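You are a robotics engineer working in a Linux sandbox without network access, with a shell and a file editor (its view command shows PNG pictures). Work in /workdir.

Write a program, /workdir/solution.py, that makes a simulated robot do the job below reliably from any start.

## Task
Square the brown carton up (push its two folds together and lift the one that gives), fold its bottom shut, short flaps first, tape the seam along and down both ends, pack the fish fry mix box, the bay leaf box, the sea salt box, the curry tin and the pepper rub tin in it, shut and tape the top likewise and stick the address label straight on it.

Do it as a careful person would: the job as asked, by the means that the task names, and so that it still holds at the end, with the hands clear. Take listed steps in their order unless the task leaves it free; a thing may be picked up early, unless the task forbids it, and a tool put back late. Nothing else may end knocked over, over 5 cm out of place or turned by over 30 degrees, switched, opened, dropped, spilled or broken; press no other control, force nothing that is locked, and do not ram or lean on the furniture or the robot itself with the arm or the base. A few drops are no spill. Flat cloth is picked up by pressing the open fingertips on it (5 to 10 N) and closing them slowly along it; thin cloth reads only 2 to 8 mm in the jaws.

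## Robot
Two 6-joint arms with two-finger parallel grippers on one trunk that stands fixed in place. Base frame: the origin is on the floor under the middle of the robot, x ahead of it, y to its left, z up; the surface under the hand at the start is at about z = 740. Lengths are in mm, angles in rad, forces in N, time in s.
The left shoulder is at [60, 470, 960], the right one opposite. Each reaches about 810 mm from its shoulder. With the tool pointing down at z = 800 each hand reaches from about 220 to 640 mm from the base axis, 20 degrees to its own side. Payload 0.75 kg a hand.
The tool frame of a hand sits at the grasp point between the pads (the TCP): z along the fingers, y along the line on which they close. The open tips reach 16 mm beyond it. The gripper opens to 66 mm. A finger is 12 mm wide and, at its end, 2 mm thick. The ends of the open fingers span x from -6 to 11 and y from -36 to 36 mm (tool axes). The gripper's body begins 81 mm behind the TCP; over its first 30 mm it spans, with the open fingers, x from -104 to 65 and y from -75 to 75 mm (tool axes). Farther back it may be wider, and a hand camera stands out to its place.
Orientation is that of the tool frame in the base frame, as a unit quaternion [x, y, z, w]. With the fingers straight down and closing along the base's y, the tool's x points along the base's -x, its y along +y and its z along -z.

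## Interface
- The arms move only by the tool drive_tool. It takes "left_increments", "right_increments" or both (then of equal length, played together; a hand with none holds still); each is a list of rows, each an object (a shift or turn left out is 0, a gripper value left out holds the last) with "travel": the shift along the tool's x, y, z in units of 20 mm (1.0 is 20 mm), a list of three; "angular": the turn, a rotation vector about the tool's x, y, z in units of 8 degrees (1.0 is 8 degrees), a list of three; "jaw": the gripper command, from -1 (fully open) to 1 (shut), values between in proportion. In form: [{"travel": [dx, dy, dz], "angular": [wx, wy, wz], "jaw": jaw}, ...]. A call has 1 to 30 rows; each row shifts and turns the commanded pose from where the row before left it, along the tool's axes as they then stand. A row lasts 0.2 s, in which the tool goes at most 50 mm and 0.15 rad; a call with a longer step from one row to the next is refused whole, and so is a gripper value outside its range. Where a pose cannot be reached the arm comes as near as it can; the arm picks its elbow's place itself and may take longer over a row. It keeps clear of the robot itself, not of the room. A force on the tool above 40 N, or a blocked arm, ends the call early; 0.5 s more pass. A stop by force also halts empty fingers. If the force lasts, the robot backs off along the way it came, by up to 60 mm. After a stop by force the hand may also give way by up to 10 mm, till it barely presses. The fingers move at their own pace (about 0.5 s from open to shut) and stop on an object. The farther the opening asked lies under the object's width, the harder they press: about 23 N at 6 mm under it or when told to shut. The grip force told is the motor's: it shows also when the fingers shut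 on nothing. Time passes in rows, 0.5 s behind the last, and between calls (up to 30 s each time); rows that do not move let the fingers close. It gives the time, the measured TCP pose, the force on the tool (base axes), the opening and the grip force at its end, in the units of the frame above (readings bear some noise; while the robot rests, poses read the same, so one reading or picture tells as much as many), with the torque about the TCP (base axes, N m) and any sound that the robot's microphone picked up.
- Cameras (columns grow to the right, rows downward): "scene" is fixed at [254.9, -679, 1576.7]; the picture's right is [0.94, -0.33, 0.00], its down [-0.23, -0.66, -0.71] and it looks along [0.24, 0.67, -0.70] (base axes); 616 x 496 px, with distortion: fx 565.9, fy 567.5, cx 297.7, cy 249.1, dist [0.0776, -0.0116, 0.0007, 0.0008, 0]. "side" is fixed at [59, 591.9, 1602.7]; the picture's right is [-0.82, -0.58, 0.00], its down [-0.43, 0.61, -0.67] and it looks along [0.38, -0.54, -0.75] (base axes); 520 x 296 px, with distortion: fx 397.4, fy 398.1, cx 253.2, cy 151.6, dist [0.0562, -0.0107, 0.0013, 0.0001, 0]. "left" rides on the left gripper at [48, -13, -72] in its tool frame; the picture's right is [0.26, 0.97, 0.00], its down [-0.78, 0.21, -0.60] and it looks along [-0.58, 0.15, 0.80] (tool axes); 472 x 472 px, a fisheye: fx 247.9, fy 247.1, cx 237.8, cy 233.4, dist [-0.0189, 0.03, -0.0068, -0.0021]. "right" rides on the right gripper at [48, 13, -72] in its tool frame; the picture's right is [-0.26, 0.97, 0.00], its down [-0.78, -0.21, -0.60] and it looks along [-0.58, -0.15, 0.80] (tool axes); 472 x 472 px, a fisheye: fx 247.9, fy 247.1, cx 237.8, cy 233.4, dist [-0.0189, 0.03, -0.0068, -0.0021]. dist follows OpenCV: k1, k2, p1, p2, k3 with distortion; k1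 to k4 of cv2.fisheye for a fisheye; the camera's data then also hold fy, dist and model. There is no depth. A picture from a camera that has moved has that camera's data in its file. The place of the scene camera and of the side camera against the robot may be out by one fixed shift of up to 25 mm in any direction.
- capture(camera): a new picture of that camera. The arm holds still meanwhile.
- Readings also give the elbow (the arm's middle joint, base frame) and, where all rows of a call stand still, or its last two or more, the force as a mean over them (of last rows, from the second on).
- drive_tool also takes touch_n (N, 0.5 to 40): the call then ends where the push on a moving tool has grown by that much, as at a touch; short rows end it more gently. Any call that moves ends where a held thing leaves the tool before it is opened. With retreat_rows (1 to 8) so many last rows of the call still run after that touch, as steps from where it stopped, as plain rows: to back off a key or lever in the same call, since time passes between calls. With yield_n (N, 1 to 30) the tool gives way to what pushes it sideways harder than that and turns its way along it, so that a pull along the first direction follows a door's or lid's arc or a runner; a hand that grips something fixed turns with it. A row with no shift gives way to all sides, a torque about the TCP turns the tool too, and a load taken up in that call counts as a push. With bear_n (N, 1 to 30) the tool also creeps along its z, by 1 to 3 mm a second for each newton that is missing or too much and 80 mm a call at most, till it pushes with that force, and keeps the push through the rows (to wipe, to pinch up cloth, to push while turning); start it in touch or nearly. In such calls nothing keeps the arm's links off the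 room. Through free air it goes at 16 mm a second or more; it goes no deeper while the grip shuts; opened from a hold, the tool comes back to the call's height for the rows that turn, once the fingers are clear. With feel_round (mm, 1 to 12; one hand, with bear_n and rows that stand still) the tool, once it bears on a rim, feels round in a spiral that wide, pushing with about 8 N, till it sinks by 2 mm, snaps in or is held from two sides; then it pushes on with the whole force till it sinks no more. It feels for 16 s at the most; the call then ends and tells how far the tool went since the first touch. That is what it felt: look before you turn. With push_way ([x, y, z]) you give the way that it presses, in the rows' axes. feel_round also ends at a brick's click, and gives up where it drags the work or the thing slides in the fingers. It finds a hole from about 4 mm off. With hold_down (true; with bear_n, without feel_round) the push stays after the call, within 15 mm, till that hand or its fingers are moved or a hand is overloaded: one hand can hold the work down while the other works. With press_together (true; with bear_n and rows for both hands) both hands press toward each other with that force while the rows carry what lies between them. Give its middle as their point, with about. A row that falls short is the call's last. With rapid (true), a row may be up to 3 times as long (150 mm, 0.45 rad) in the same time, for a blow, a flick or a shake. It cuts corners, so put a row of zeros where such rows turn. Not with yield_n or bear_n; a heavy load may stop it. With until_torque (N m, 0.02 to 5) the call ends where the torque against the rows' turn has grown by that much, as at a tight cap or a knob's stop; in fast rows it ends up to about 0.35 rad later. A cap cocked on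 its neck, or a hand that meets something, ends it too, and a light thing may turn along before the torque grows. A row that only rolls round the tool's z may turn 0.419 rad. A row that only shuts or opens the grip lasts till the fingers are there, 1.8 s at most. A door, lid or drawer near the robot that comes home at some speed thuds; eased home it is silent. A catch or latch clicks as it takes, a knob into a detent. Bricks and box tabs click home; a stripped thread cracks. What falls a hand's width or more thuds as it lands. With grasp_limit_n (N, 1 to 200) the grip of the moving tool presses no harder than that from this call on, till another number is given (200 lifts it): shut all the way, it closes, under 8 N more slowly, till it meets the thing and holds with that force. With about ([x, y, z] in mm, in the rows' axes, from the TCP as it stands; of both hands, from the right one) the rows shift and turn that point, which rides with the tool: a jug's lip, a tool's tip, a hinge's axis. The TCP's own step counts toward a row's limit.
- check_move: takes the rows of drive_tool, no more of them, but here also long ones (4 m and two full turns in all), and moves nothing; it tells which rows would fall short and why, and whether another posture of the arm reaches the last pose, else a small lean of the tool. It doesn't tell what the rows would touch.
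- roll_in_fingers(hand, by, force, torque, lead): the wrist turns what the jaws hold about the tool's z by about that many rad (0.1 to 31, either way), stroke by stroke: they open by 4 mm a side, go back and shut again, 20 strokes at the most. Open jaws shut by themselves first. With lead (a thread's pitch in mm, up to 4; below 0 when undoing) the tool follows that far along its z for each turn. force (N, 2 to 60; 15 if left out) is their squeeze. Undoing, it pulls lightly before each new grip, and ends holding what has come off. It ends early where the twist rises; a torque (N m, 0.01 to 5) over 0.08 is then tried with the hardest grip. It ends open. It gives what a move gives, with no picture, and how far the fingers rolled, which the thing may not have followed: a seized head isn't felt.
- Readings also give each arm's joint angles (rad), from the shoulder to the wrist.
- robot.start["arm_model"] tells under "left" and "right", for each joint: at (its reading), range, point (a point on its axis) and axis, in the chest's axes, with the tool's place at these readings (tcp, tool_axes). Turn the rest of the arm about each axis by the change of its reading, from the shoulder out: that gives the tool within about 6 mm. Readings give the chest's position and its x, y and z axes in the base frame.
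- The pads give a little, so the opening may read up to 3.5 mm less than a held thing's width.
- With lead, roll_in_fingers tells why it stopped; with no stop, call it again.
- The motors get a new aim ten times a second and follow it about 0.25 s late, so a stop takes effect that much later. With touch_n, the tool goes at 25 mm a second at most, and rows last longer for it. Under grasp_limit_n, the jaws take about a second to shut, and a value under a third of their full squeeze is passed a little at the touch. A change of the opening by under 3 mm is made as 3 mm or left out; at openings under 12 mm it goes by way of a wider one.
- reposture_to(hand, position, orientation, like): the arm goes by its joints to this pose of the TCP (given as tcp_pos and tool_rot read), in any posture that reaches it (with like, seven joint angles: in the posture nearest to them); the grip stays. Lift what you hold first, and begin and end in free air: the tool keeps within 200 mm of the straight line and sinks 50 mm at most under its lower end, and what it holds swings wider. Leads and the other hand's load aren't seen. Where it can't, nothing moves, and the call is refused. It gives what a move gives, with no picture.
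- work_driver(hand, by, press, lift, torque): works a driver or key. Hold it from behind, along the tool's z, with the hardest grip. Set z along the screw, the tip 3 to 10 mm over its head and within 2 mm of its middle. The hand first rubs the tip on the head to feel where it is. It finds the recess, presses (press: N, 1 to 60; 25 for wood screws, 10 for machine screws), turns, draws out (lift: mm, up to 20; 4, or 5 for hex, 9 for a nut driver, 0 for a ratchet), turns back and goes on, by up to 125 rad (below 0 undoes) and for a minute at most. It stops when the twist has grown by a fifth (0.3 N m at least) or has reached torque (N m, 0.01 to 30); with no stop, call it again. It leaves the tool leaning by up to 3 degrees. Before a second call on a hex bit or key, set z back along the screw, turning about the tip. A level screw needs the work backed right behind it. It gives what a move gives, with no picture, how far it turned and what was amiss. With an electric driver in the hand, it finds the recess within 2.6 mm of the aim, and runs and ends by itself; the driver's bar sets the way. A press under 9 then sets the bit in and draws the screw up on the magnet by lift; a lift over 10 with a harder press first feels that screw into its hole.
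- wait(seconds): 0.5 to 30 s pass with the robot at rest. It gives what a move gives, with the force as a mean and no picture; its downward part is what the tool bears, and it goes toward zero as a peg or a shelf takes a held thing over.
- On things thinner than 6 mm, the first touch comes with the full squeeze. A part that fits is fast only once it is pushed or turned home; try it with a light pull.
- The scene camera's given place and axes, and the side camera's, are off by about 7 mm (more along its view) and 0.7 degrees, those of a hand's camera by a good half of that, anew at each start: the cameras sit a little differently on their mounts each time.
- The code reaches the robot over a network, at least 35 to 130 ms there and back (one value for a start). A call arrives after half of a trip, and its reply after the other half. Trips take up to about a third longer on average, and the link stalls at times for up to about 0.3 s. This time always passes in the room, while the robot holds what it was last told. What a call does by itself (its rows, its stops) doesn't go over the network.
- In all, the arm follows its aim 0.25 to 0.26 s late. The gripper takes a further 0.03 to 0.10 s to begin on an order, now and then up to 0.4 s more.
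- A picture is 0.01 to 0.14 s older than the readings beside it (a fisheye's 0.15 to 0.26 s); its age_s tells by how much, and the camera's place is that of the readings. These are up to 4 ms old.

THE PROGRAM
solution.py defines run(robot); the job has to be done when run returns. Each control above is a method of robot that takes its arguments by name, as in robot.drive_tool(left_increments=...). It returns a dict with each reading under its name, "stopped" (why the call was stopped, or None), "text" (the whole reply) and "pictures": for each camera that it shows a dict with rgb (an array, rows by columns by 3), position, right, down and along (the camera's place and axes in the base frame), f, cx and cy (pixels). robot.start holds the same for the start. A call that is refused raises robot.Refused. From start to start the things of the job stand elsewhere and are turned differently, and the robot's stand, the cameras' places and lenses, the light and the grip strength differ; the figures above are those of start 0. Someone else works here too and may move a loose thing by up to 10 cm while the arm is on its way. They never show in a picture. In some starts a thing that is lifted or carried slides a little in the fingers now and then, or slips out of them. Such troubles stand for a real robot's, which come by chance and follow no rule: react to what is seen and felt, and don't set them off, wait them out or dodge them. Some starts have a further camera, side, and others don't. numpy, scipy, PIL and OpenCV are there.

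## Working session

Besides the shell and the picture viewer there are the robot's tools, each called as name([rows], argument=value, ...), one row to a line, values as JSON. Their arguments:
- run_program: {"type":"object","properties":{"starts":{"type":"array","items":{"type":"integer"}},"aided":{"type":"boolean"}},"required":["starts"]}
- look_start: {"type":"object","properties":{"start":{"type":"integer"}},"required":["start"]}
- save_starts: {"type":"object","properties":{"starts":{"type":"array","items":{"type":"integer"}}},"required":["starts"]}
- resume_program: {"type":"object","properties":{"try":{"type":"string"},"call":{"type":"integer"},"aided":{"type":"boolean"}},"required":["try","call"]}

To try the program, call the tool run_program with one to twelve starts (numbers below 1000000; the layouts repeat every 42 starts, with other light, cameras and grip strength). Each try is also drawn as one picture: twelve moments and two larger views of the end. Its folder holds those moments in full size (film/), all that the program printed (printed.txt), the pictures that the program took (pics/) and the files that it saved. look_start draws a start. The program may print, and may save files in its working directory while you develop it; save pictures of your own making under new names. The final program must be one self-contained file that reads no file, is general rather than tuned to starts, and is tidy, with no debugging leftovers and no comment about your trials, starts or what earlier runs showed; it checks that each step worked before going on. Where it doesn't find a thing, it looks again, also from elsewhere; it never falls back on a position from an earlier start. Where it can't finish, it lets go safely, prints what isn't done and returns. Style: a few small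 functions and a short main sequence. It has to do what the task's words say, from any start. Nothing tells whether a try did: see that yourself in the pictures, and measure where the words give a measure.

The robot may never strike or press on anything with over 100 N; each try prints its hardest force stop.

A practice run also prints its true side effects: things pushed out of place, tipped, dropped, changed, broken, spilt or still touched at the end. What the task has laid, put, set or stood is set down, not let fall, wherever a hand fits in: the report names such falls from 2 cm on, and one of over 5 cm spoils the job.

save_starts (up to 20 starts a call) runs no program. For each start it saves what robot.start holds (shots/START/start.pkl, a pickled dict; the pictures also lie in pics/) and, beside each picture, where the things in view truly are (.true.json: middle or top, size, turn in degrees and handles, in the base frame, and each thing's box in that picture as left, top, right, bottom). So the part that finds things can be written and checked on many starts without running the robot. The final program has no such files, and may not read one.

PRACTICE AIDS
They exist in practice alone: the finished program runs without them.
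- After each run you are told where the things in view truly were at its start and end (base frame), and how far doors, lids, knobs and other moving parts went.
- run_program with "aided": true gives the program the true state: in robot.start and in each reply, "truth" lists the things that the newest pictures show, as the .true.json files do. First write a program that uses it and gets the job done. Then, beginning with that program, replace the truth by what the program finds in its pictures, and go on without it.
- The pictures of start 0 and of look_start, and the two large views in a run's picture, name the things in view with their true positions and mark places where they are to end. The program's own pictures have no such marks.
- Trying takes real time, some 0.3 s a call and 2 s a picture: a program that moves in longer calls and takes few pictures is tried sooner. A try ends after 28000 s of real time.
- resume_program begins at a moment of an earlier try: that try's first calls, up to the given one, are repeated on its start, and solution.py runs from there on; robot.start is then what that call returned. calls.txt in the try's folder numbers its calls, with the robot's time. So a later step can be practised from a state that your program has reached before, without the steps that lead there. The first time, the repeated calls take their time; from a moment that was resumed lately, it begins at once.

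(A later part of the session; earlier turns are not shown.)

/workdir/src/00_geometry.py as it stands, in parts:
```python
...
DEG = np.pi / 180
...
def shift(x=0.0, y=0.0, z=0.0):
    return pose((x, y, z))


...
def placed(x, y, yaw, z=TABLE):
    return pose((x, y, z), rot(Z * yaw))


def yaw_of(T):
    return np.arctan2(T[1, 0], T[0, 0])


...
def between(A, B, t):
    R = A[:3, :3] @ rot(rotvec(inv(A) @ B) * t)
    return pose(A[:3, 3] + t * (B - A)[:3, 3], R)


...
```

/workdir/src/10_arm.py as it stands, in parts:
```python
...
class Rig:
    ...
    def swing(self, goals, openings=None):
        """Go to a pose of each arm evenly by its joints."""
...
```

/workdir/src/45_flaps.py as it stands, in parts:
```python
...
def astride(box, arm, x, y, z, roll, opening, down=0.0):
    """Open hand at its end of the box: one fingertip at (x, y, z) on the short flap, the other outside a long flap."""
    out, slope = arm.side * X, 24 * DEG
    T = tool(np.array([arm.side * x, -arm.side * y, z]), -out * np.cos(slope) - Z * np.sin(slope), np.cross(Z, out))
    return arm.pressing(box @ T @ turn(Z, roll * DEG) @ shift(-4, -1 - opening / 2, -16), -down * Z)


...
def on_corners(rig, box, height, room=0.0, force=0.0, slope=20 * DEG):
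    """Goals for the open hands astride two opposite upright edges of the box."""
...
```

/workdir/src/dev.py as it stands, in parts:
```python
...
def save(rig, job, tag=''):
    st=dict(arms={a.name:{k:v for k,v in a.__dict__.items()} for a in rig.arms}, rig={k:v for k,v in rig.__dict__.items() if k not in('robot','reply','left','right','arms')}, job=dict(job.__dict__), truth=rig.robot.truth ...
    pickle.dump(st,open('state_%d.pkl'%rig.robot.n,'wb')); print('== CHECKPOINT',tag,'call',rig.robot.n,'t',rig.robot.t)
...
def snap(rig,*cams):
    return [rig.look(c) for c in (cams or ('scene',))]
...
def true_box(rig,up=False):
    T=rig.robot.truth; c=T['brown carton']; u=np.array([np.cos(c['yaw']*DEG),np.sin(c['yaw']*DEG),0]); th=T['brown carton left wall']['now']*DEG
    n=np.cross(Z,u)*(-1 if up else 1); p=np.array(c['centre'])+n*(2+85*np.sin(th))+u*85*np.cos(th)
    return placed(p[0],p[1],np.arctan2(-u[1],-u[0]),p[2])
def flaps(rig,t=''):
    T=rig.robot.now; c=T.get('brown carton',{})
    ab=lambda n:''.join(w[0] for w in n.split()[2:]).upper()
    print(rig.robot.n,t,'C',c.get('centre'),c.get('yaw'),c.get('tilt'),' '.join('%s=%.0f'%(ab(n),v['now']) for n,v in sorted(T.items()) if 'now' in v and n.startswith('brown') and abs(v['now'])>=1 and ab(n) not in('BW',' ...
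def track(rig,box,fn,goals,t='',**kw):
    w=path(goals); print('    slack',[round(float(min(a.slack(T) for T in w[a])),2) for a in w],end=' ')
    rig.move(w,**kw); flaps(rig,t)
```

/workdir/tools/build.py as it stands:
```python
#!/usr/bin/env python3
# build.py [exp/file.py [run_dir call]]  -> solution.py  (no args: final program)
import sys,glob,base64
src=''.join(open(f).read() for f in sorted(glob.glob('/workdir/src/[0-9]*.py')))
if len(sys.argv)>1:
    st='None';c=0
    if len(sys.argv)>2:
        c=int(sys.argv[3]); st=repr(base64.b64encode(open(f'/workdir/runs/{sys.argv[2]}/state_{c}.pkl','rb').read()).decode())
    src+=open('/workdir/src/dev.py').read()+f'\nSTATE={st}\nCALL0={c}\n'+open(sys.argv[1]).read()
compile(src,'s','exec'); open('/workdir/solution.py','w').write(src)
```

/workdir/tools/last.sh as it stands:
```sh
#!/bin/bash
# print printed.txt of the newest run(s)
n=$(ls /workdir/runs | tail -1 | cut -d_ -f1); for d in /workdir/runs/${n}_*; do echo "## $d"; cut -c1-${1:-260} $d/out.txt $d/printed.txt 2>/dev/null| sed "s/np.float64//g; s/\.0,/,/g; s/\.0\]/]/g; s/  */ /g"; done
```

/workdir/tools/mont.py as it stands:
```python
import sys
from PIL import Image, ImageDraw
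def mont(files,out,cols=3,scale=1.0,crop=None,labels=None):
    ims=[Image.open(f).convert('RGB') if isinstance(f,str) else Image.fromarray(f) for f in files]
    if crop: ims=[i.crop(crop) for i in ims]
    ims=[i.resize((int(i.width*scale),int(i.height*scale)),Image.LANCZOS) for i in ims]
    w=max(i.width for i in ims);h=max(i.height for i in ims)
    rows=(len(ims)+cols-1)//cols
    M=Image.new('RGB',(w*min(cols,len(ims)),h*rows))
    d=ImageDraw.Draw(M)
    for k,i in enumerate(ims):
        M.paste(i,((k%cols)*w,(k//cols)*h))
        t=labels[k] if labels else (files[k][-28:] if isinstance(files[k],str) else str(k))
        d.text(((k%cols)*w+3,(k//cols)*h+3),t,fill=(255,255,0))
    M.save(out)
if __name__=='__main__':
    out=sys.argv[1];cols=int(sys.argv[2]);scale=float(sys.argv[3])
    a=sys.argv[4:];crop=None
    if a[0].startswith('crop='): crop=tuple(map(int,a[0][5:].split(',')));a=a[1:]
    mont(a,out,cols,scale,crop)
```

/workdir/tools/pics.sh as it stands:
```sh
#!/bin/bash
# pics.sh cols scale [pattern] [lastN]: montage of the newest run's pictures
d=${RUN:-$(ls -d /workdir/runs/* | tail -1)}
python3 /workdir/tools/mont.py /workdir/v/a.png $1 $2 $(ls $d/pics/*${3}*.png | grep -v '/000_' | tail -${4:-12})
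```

```bash
cd /workdir && cat > exp/fl10.py <<'E'
def experiment(rig,job):
    L,R=rig.arms; B=job.box
    def go(g,t,**k):
        track(rig,0,0,g,t,**k); print('      ',L.force,R.force)
    bb=lambda *ps:[{a:astride(B,a,*p) for a in rig.arms} for p in ps]
    go(bb((150,42,110,10,66)),'before',openings={L:66,R:66})
    go(bb((120,42,102,10,66),(100,40,96,10,66,2),(86,40,80,10,66,5),(80,38,62,15,66,7),(80,38,50,20,66,9)),'short',speed=70)
    go(bb((82,35,50,45,66,10)),'roll',speed=90)
    go(bb((82,35,50,50,50,10),(84,35,50,75,50,11),(86,35,49,100,50,12)),'roll',speed=90,openings={L:50,R:50}); save(rig,job,'rolled')
    go(bb((88,38,54,100,50,5),(115,40,56,100,50,4),(142,42,56,100,50,4)),'out',speed=70)
    go(bb((142,42,30,100,50,6),(140,42,6,100,50,10)),'down',speed=70); job.box=true_box(rig); save(rig,job,'down'); snap(rig,'side')
    go(bb((145,42,40,100,50,0),(190,42,100,90,50)),'off')
    job.box=B=true_box(rig); print(B[:3,3],yaw_of(B)/DEG)
    rig.swing(on_corners(rig,B,120,60),openings={L:66,R:66}); flaps(rig,'over')
    go([on_corners(rig,B,10,60),on_corners(rig,B,10,5)],'at corners',speed=100)
    go([on_corners(rig,B,10,0,7)],'squeeze',speed=40)
    E=placed(410,-60,160*DEG,B[2,3])
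    go([on_corners(rig,shift(z=15)@B,10,0,7)],'lift',speed=40)
    go([on_corners(rig,shift(z=15)@between(B,E,t),10,0,7) for t in np.linspace(.125,1,8)],'yaw',speed=80)
    go([on_corners(rig,E,10,0,7)],'down',speed=40)
    go([on_corners(rig,E,10,10,0),on_corners(rig,E,10,25,0)],'free',speed=60)
    job.box=B=true_box(rig); print(B[:3,3],yaw_of(B)/DEG); snap(rig,'side')
E
python3 tools/build.py exp/fl10.py 042_start27 59
```

```text
(no output)
```

resume_program(try="042_start27", call=59, aided=true)

```text
start 27: the program ran to its end; ended at 118 s after 16 calls; force stops 1, the hardest at 41 N; side effects: parcel left bottom is still touched; parcel back bottom is still touched; picture: runs/050_start27/film.png
truly, at the start (base frame, mm): brown carton middle [395.0, -45.0, 742.0], turned -90.0 degrees; fish fry mix box middle [375.0, 275.0, 772.0], turned 135.0 degrees; brown carton inside top [350.0, -45.0, 828.0], turned -90.0 degrees; bay leaf box middle [482.0, 306.0, 767.0], turned 135.0 degrees; sea salt box middle [483.0, 446.0, 769.0], turned 135.0 degrees; curry tin middle [412.0, 383.0, 772.0], turned 132.0 degrees; pepper rub tin middle [554.0, 368.0, 772.0], turned 132.0 degrees; address label middle [639.0, -430.0, 815.0], turned -90.0 degrees; brown carton front bottom flap middle [301.0, -45.0, 742.0], turned to 0.0 degrees (shut 90.0, open 0.0); brown carton left bottom flap middle [305.0, -10.0, 749.0], turned to 0.0 degrees (shut 90.0, open 0.0); brown carton left wall middle [395.0, -10.0, 749.0], turned to 2.0 degrees (shut 90.0, open 0.0); brown carton back bottom flap middle [301.0, -215.0, 752.0], turned to 0.0 degrees (shut 90.0, open 0.0); brown carton back wall middle [395.0, -215.0, 752.0], turned to 178.0 degrees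 (shut 90.0, open 0.0); seasoning board middle [445.0, 339.0, 746.0], turned 132.0 degrees; brown carton left top flap middle [485.0, -10.0, 749.0], turned to 0.0 degrees (shut 90.0, open 0.0); brown carton front top flap middle [489.0, -45.0, 742.0], turned to 0.0 degrees (shut 90.0, open 0.0)
truly, at the end (base frame, mm): brown carton middle [385.0, -123.0, 961.0], turned -40.0 degrees; fish fry mix box middle [375.0, 275.0, 772.0], turned 135.0 degrees; brown carton inside top [384.0, -49.0, 898.0], turned -40.0 degrees; bay leaf box middle [482.0, 306.0, 767.0], turned 135.0 degrees; sea salt box middle [483.0, 446.0, 769.0], turned 135.0 degrees; curry tin middle [412.0, 383.0, 772.0], turned 132.0 degrees; pepper rub tin middle [554.0, 368.0, 772.0], turned 132.0 degrees; address label middle [639.0, -430.0, 815.0], turned -90.0 degrees; brown carton left bottom flap middle [341.0, -5.0, 946.0], turned to 85.3 degrees (shut 90.0, open 0.0); brown carton left wall middle [280.0, -18.0, 967.0], turned to 89.3 degrees (shut 90.0, open 0.0); brown carton back bottom flap middle [391.0, 8.0, 853.0], turned to 37.1 degrees (shut 90.0, open 0.0); brown carton right wall middle [427.0, -143.0, 818.0], turned to 89.3 degrees (shut 90.0, open 0.0); brown carton back wall middle [321.0, -39.0, 824.0], turned to 90.7 degrees (shut 90.0, open 0.0); brown carton right bottom flap middle [435.0, -87.0, 849.0], turned to 86.9 degrees (shut 90.0, open 0.0); brown carton front bottom flap middle [442.0, -51.0, 957.0], turned to 23.9 degrees (shut 90.0, open 0.0); brown carton front top flap middle [319.0, -189.0, 951.0], turned to 0.6 degrees (shut 90.0, open 0.0)
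truly, parts that move: brown carton front bottom flap turns from 90 (shut) to 0 (open) degrees: 0 at the start, -2.1 to 57.4 on the way, 23.9 at the end; brown carton left bottom flap turns from 90 (shut) to 0 (open) degrees: 0 at the start, 0 to 90.1 on the way, 85.3 at the end; brown carton left wall turns from 90 (shut) to 0 (open) degrees: 2 at the start, 2 to 90.6 on the way, 89.3 at the end; brown carton back bottom flap turns from 90 (shut) to 0 (open) degrees: 0 at the start, -1.4 to 57.1 on the way, 37.1 at the end; brown carton back wall turns from 90 (shut) to 0 (open) degrees: 178 at the start, 89.4 to 178 on the way, 90.7 at the end; brown carton left top flap turns from 90 (shut) to 0 (open) degrees: 0 at the start, 0 to 0 on the way, -0 at the end; brown carton front top flap turns from 90 (shut) to 0 (open) degrees: 0 at the start, 0 to 0.6 on the way, 0.6 at the end; brown carton right bottom flap turns from 90 (shut) to 0 (open) degrees: 40 at the start, 40 to 90.5 on the way, 86.9 at the end
```

```bash
cd /workdir && tools/last.sh; tools/pics.sh 2 1.3 "" 2
```

```text
## /workdir/runs/050_start27
 slack [0.41, 0.66] 60 before C [315, -126, 876] -74.0 90 BBF=-1 FBF=-2 LBF=46 LW=85 RBF=40
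 [ 0.8 -1.6 3.3] [ 7.3 0.4 -1.6]
 slack [0.31, 0.74] 61 short C [322, -133, 876] -75.0 90 BBF=-1 FBF=-1 LBF=88 LW=88 RBF=90
 [-2.7 7.2 19.7] [ 1.2 -5.3 16.5]
 slack [0.29, 0.89] 62 roll C [321, -134, 876] -75.0 90 BBF=7 FBF=14 LBF=87 LW=88 RBF=87
 [-3.5 6.8 21.8] [ 0.7 -2.7 16.8]
 slack [0.24, 0.37] 63 roll C [323, -134, 876] -75.0 90 BBF=57 FBF=57 LBF=90 LW=89 RBF=90
 [ 4.6 -4.8 20. ] [-4.1 -1.7 18.7]
== CHECKPOINT rolled call 63 t 99.5
 slack [0.26, 0.37] 64 out C [335, -135, 878] -61.0 90 BBF=50 FBF=28 LBF=88 LW=91 RBF=87
 [ 5. -4.8 4.6] [-3.8 -0.5 -0.4]
 slack [0.36, 0.47] [65] STOPPED stopped in row 6 (left hand): the force on the tool passed its limit at 41 
65 down C [344, -138, 876] -61.0 90 BBF=49 FBF=28 LBF=87 LW=90 RBF=87
 [-0.1 0.5 0.9] [ 0.1 0.3 -2.6]
== CHECKPOINT down call 65 t 103.5
 slack [0.37, 0.45] 67 off C [329, -84, 909] -58.0 89 BBF=43 FBF=28 LBF=86 LW=90 RBF=87
 [ 5.7 -5.3 -4.8] [-0.2 0.6 -4.5]
[403.2 -38.5 909. ] 121.99999999999999
68 over C [349, -35, 1075] -78.0 143 BBF=36 FBF=27 LBF=85 LW=90 RBF=87
 slack [0.68, 0.75] 69 at corners C [336, -85, 965] -79.0 143 BBF=36 FBF=27 LBF=85 LW=90 RBF=87
 [-7.6 5.5 0.7] [-5.9 -3.3 2. ]
 slack [0.68, 0.75] 70 squeeze C [332, -93, 964] -79.0 143 BBF=36 FBF=26 LBF=85 LW=89 RBF=87
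 [-6.8 9.3 0. ] [-4.1 -9.1 3.1]
 slack [0.71, 0.73] 71 lift C [323, -100, 965] -81.0 142 BBF=36 FBF=25 LBF=85 LW=89 RBF=87
 [ 0.2 1.7 -7.1] [ 0.1 -1.9 -5.4]
 slack [0.3, 0.45] 72 yaw C [387, -150, 967] -40.0 141 BBF=36 FBF=24 LBF=85 LW=89 RBF=87
 [ 4.7 -6.2 -8.3] [-9.1 -4.5 2.1]
 slack [0.28, 0.42] 73 down C [390, -148, 961] -41.0 141 BBF=37 FBF=24 LBF=85 LW=89 RBF=87
 [0. 1.1 2.4] [-0.1 -2. 7.1]
 slack [0.28, 0.41] 74 free C [385, -123, 961] -40.0 142 BBF=37 FBF=24 LBF=85 LW=89 RBF=87
 [ 3.1 -6.7 -3.8] [-11.5 -2.4 2.1]
[441.7 -57. 961. ] 140.0
== CHECKPOINT end call 75 t 118.2
```

View /workdir/v/a.png

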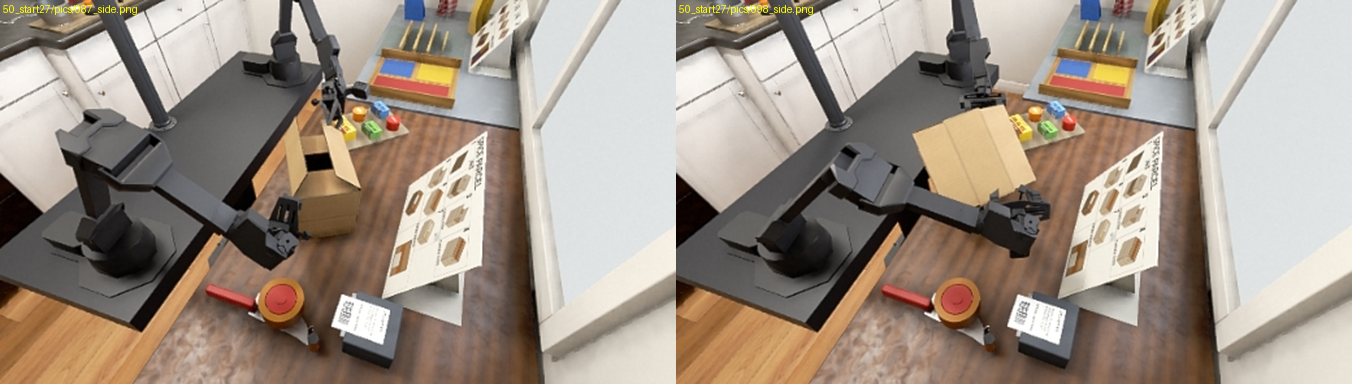

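```bash
cd /workdir && python3 - <<'E'
s=open('exp/fl10.py').read()
a=s.index("    go(bb((82,35,50,45"); b=s.index("    go(bb((145,42,40")
s=s[:a]+'''    for a in (R,L):
        one=lambda *ps:[{a:astride(B,a,*p)} for p in ps]
        go(one((82,35,50,45,66,10)),'roll',speed=90)
        go(one((82,35,50,50,50,10),(84,35,50,75,50,11),(86,35,49,100,50,12)),'roll',speed=90,openings={a:50})
        go(one((88,38,54,100,50,5),(115,40,56,100,50,4),(142,42,56,100,50,4)),'out',speed=70)
        go(one((142,42,30,100,50,6),(140,42,6,100,50,10)),'down',speed=70)
    job.box=true_box(rig); save(rig,job,'down'); snap(rig,'side')
'''+s[b:]
open('exp/fl11.py','w').write(s)
E
python3 tools/build.py exp/fl11.py 042_start27 59
```

```text
(no output)
```

resume_program(try="042_start27", call=59, aided=true)

```text
start 27: the program ran to its end; ended at 128 s after 20 calls; force stops 0; side effects: none; picture: runs/051_start27/film.png
truly, at the start (base frame, mm): brown carton middle [395.0, -45.0, 742.0], turned -90.0 degrees; fish fry mix box middle [375.0, 275.0, 772.0], turned 135.0 degrees; brown carton inside top [350.0, -45.0, 828.0], turned -90.0 degrees; bay leaf box middle [482.0, 306.0, 767.0], turned 135.0 degrees; sea salt box middle [483.0, 446.0, 769.0], turned 135.0 degrees; curry tin middle [412.0, 383.0, 772.0], turned 132.0 degrees; pepper rub tin middle [554.0, 368.0, 772.0], turned 132.0 degrees; address label middle [639.0, -430.0, 815.0], turned -90.0 degrees; brown carton front bottom flap middle [301.0, -45.0, 742.0], turned to 0.0 degrees (shut 90.0, open 0.0); brown carton left bottom flap middle [305.0, -10.0, 749.0], turned to 0.0 degrees (shut 90.0, open 0.0); brown carton left wall middle [395.0, -10.0, 749.0], turned to 2.0 degrees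 (shut 90.0, open 0.0); brown carton back bottom flap middle [301.0, -215.0, 752.0], turned to 0.0 degrees (shut 90.0, open 0.0); brown carton back wall middle [395.0, -215.0, 752.0], turned to 178.0 degrees (shut 90.0, open 0.0); seasoning board middle [445.0, 339.0, 746.0], turned 132.0 degrees; brown carton left top flap middle [485.0, -10.0, 749.0], turned to 0.0 degrees (shut 90.0, open 0.0); brown carton front top flap middle [489.0, -45.0, 742.0], turned to 0.0 degrees (shut 90.0, open 0.0)
truly, at the end (base frame, mm): brown carton middle [380.0, -144.0, 876.0], turned -18.0 degrees; fish fry mix box middle [375.0, 275.0, 772.0], turned 135.0 degrees; brown carton inside top [407.0, -62.0, 921.0], turned -18.0 degrees; bay leaf box middle [482.0, 306.0, 767.0], turned 135.0 degrees; sea salt box middle [483.0, 446.0, 769.0], turned 135.0 degrees; curry tin middle [412.0, 383.0, 772.0], turned 132.0 degrees; pepper rub tin middle [554.0, 368.0, 772.0], turned 132.0 degrees; address label middle [639.0, -430.0, 815.0], turned -90.0 degrees; brown carton right wall middle [525.0, -100.0, 876.0], turned to 88.7 degrees (shut 90.0, open 0.0); brown carton left wall middle [294.0, -23.0, 876.0], turned to 88.7 degrees (shut 90.0, open 0.0); brown carton right bottom flap middle [484.0, -86.0, 926.0], turned to 86.8 degrees (shut 90.0, open 0.0); brown carton left bottom flap middle [334.0, -38.0, 925.0], turned to 88.3 degrees (shut 90.0, open 0.0); brown carton back wall middle [438.0, 20.0, 876.0], turned to 91.3 degrees (shut 90.0, open 0.0); brown carton left top flap middle [294.0, -23.0, 787.0], turned to 0.0 degrees (shut 90.0, open 0.0); brown carton right top flap middle [525.0, -101.0, 787.0], turned to -0.0 degrees (shut 90.0, open 0.0); brown carton front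 bottom flap middle [390.0, -113.0, 956.0], turned to 48.2 degrees (shut 90.0, open 0.0)
truly, parts that move: brown carton front bottom flap turns from 90 (shut) to 0 (open) degrees: 0 at the start, -2.1 to 90.3 on the way, 48.2 at the end; brown carton left bottom flap turns from 90 (shut) to 0 (open) degrees: 0 at the start, 0 to 90 on the way, 88.3 at the end; brown carton left wall turns from 90 (shut) to 0 (open) degrees: 2 at the start, 2 to 90.5 on the way, 88.7 at the end; brown carton back bottom flap turns from 90 (shut) to 0 (open) degrees: 0 at the start, -1.4 to 58.3 on the way, 25 at the end; brown carton back wall turns from 90 (shut) to 0 (open) degrees: 178 at the start, 89.5 to 178 on the way, 91.3 at the end; brown carton left top flap turns from 90 (shut) to 0 (open) degrees: 0 at the start, 0 to 0 on the way, 0 at the end; brown carton front top flap turns from 90 (shut) to 0 (open) degrees: 0 at the start, 0 to 0 on the way, 0 at the end; brown carton right bottom flap turns from 90 (shut) to 0 (open) degrees: 40 at the start, 40 to 90.9 on the way, 86.8 at the end
```

```bash
cd /workdir && tools/last.sh; tools/pics.sh 2 1.3 "" 2
```

```text
## /workdir/runs/051_start27
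 slack [0.41, 0.66] 60 before C [315, -126, 876] -74.0 90 BBF=-1 FBF=-2 LBF=46 LW=85 RBF=40
 [ 0.8 -1.6 3.3] [ 7.3 0.4 -1.6]
 slack [0.31, 0.74] 61 short C [322, -133, 876] -75.0 90 BBF=-1 FBF=-1 LBF=88 LW=88 RBF=90
 [-2.7 7.2 19.7] [ 1.2 -5.3 16.5]
 slack [0.89] 62 roll C [321, -134, 876] -75.0 90 BBF=-1 FBF=15 LBF=88 LW=88 RBF=87
 [-3. 8. 20.9] [ 0.9 -2.8 18. ]
 slack [0.37] 63 roll C [322, -135, 876] -74.0 90 BBF=-1 FBF=58 LBF=89 LW=88 RBF=91
 [-4. 7.5 20. ] [-3. 0. 19.2]
 slack [0.37] 64 out C [324, -138, 876] -74.0 90 BBF=-1 FBF=48 LBF=89 LW=88 RBF=86
 [-1.3 3.9 18.7] [-0.2 2.5 1.9]
 slack [0.47] 65 down C [323, -138, 876] -74.0 90 BBF=-1 FBF=90 LBF=90 LW=88 RBF=90
 [-2.6 5.1 19.1] [-0.2 0.5 16.4]
 slack [0.29] 66 roll C [323, -138, 876] -74.0 90 BBF=8 FBF=90 LBF=90 LW=88 RBF=90
 [-1.8 3.3 20.6] [ 0.5 1.1 14.8]
 slack [0.24] 67 roll C [323, -139, 876] -73.0 90 BBF=58 FBF=90 LBF=90 LW=88 RBF=90
 [ 3. -3.4 20.6] [-1.7 0. 14.4]
 slack [0.26] 68 out C [322, -139, 876] -73.0 90 BBF=28 FBF=90 LBF=90 LW=90 RBF=90
 [ 4.6 -3.6 -1.6] [ 0. -0.8 14.6]
 slack [0.36] 69 down C [323, -139, 876] -73.0 90 FBF=90 LBF=90 LW=90 RBF=90
 [ 1.6 -0.8 4.3] [-0.6 0.5 15.1]
== CHECKPOINT down call 69 t 111.6
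 slack [0.37, 0.45] 71 off C [329, -143, 876] -73.0 90 BBF=28 FBF=50 LBF=88 LW=90 RBF=87
 [ 4.9 -4.8 -2.9] [-0.7 0.6 -4.7]
[ 412.3 -118. 876. ] 107.00000000000001
72 over C [329, -143, 876] -73.0 90 BBF=28 FBF=50 LBF=88 LW=90 RBF=87
 slack [0.22, 0.43] 73 at corners C [329, -143, 876] -73.0 90 BBF=28 FBF=50 LBF=88 LW=90 RBF=87
 [-8.3 5.5 2.4] [-3.9 -1.6 2. ]
 slack [0.22, 0.56] 74 squeeze C [331, -145, 876] -72.0 90 FBF=48 LBF=88 LW=89 RBF=86
 [-3.7 13.3 2.1] [ -8.6 -12. 6.3]
 slack [0.24, 0.56] 75 lift C [331, -146, 884] -72.0 92 FBF=48 LBF=88 LW=89 RBF=86
 [-1. 10.1 -3.5] [-2.9 -9.4 -6.7]
 slack [0.25, 0.39] 76 yaw C [385, -147, 887] -18.0 90 BBF=25 FBF=48 LBF=88 LW=89 RBF=87
 [ 0.4 2.3 -6.6] [ -6.1 -10.4 1.9]
 slack [0.23, 0.37] 77 down C [386, -147, 878] -17.0 89 BBF=25 FBF=48 LBF=88 LW=89 RBF=87
 [-3.3 7.4 4.3] [ 0.3 -9.5 2.7]
 slack [0.23, 0.35] 78 free C [380, -144, 876] -18.0 90 FBF=48 LBF=88 LW=89 RBF=87
 [ 4.1 -5.1 -4.1] [-11.7 -1.2 2.4]
[408.7 -61.9 876. ] 162.0
== CHECKPOINT end call 79 t 128.3
```

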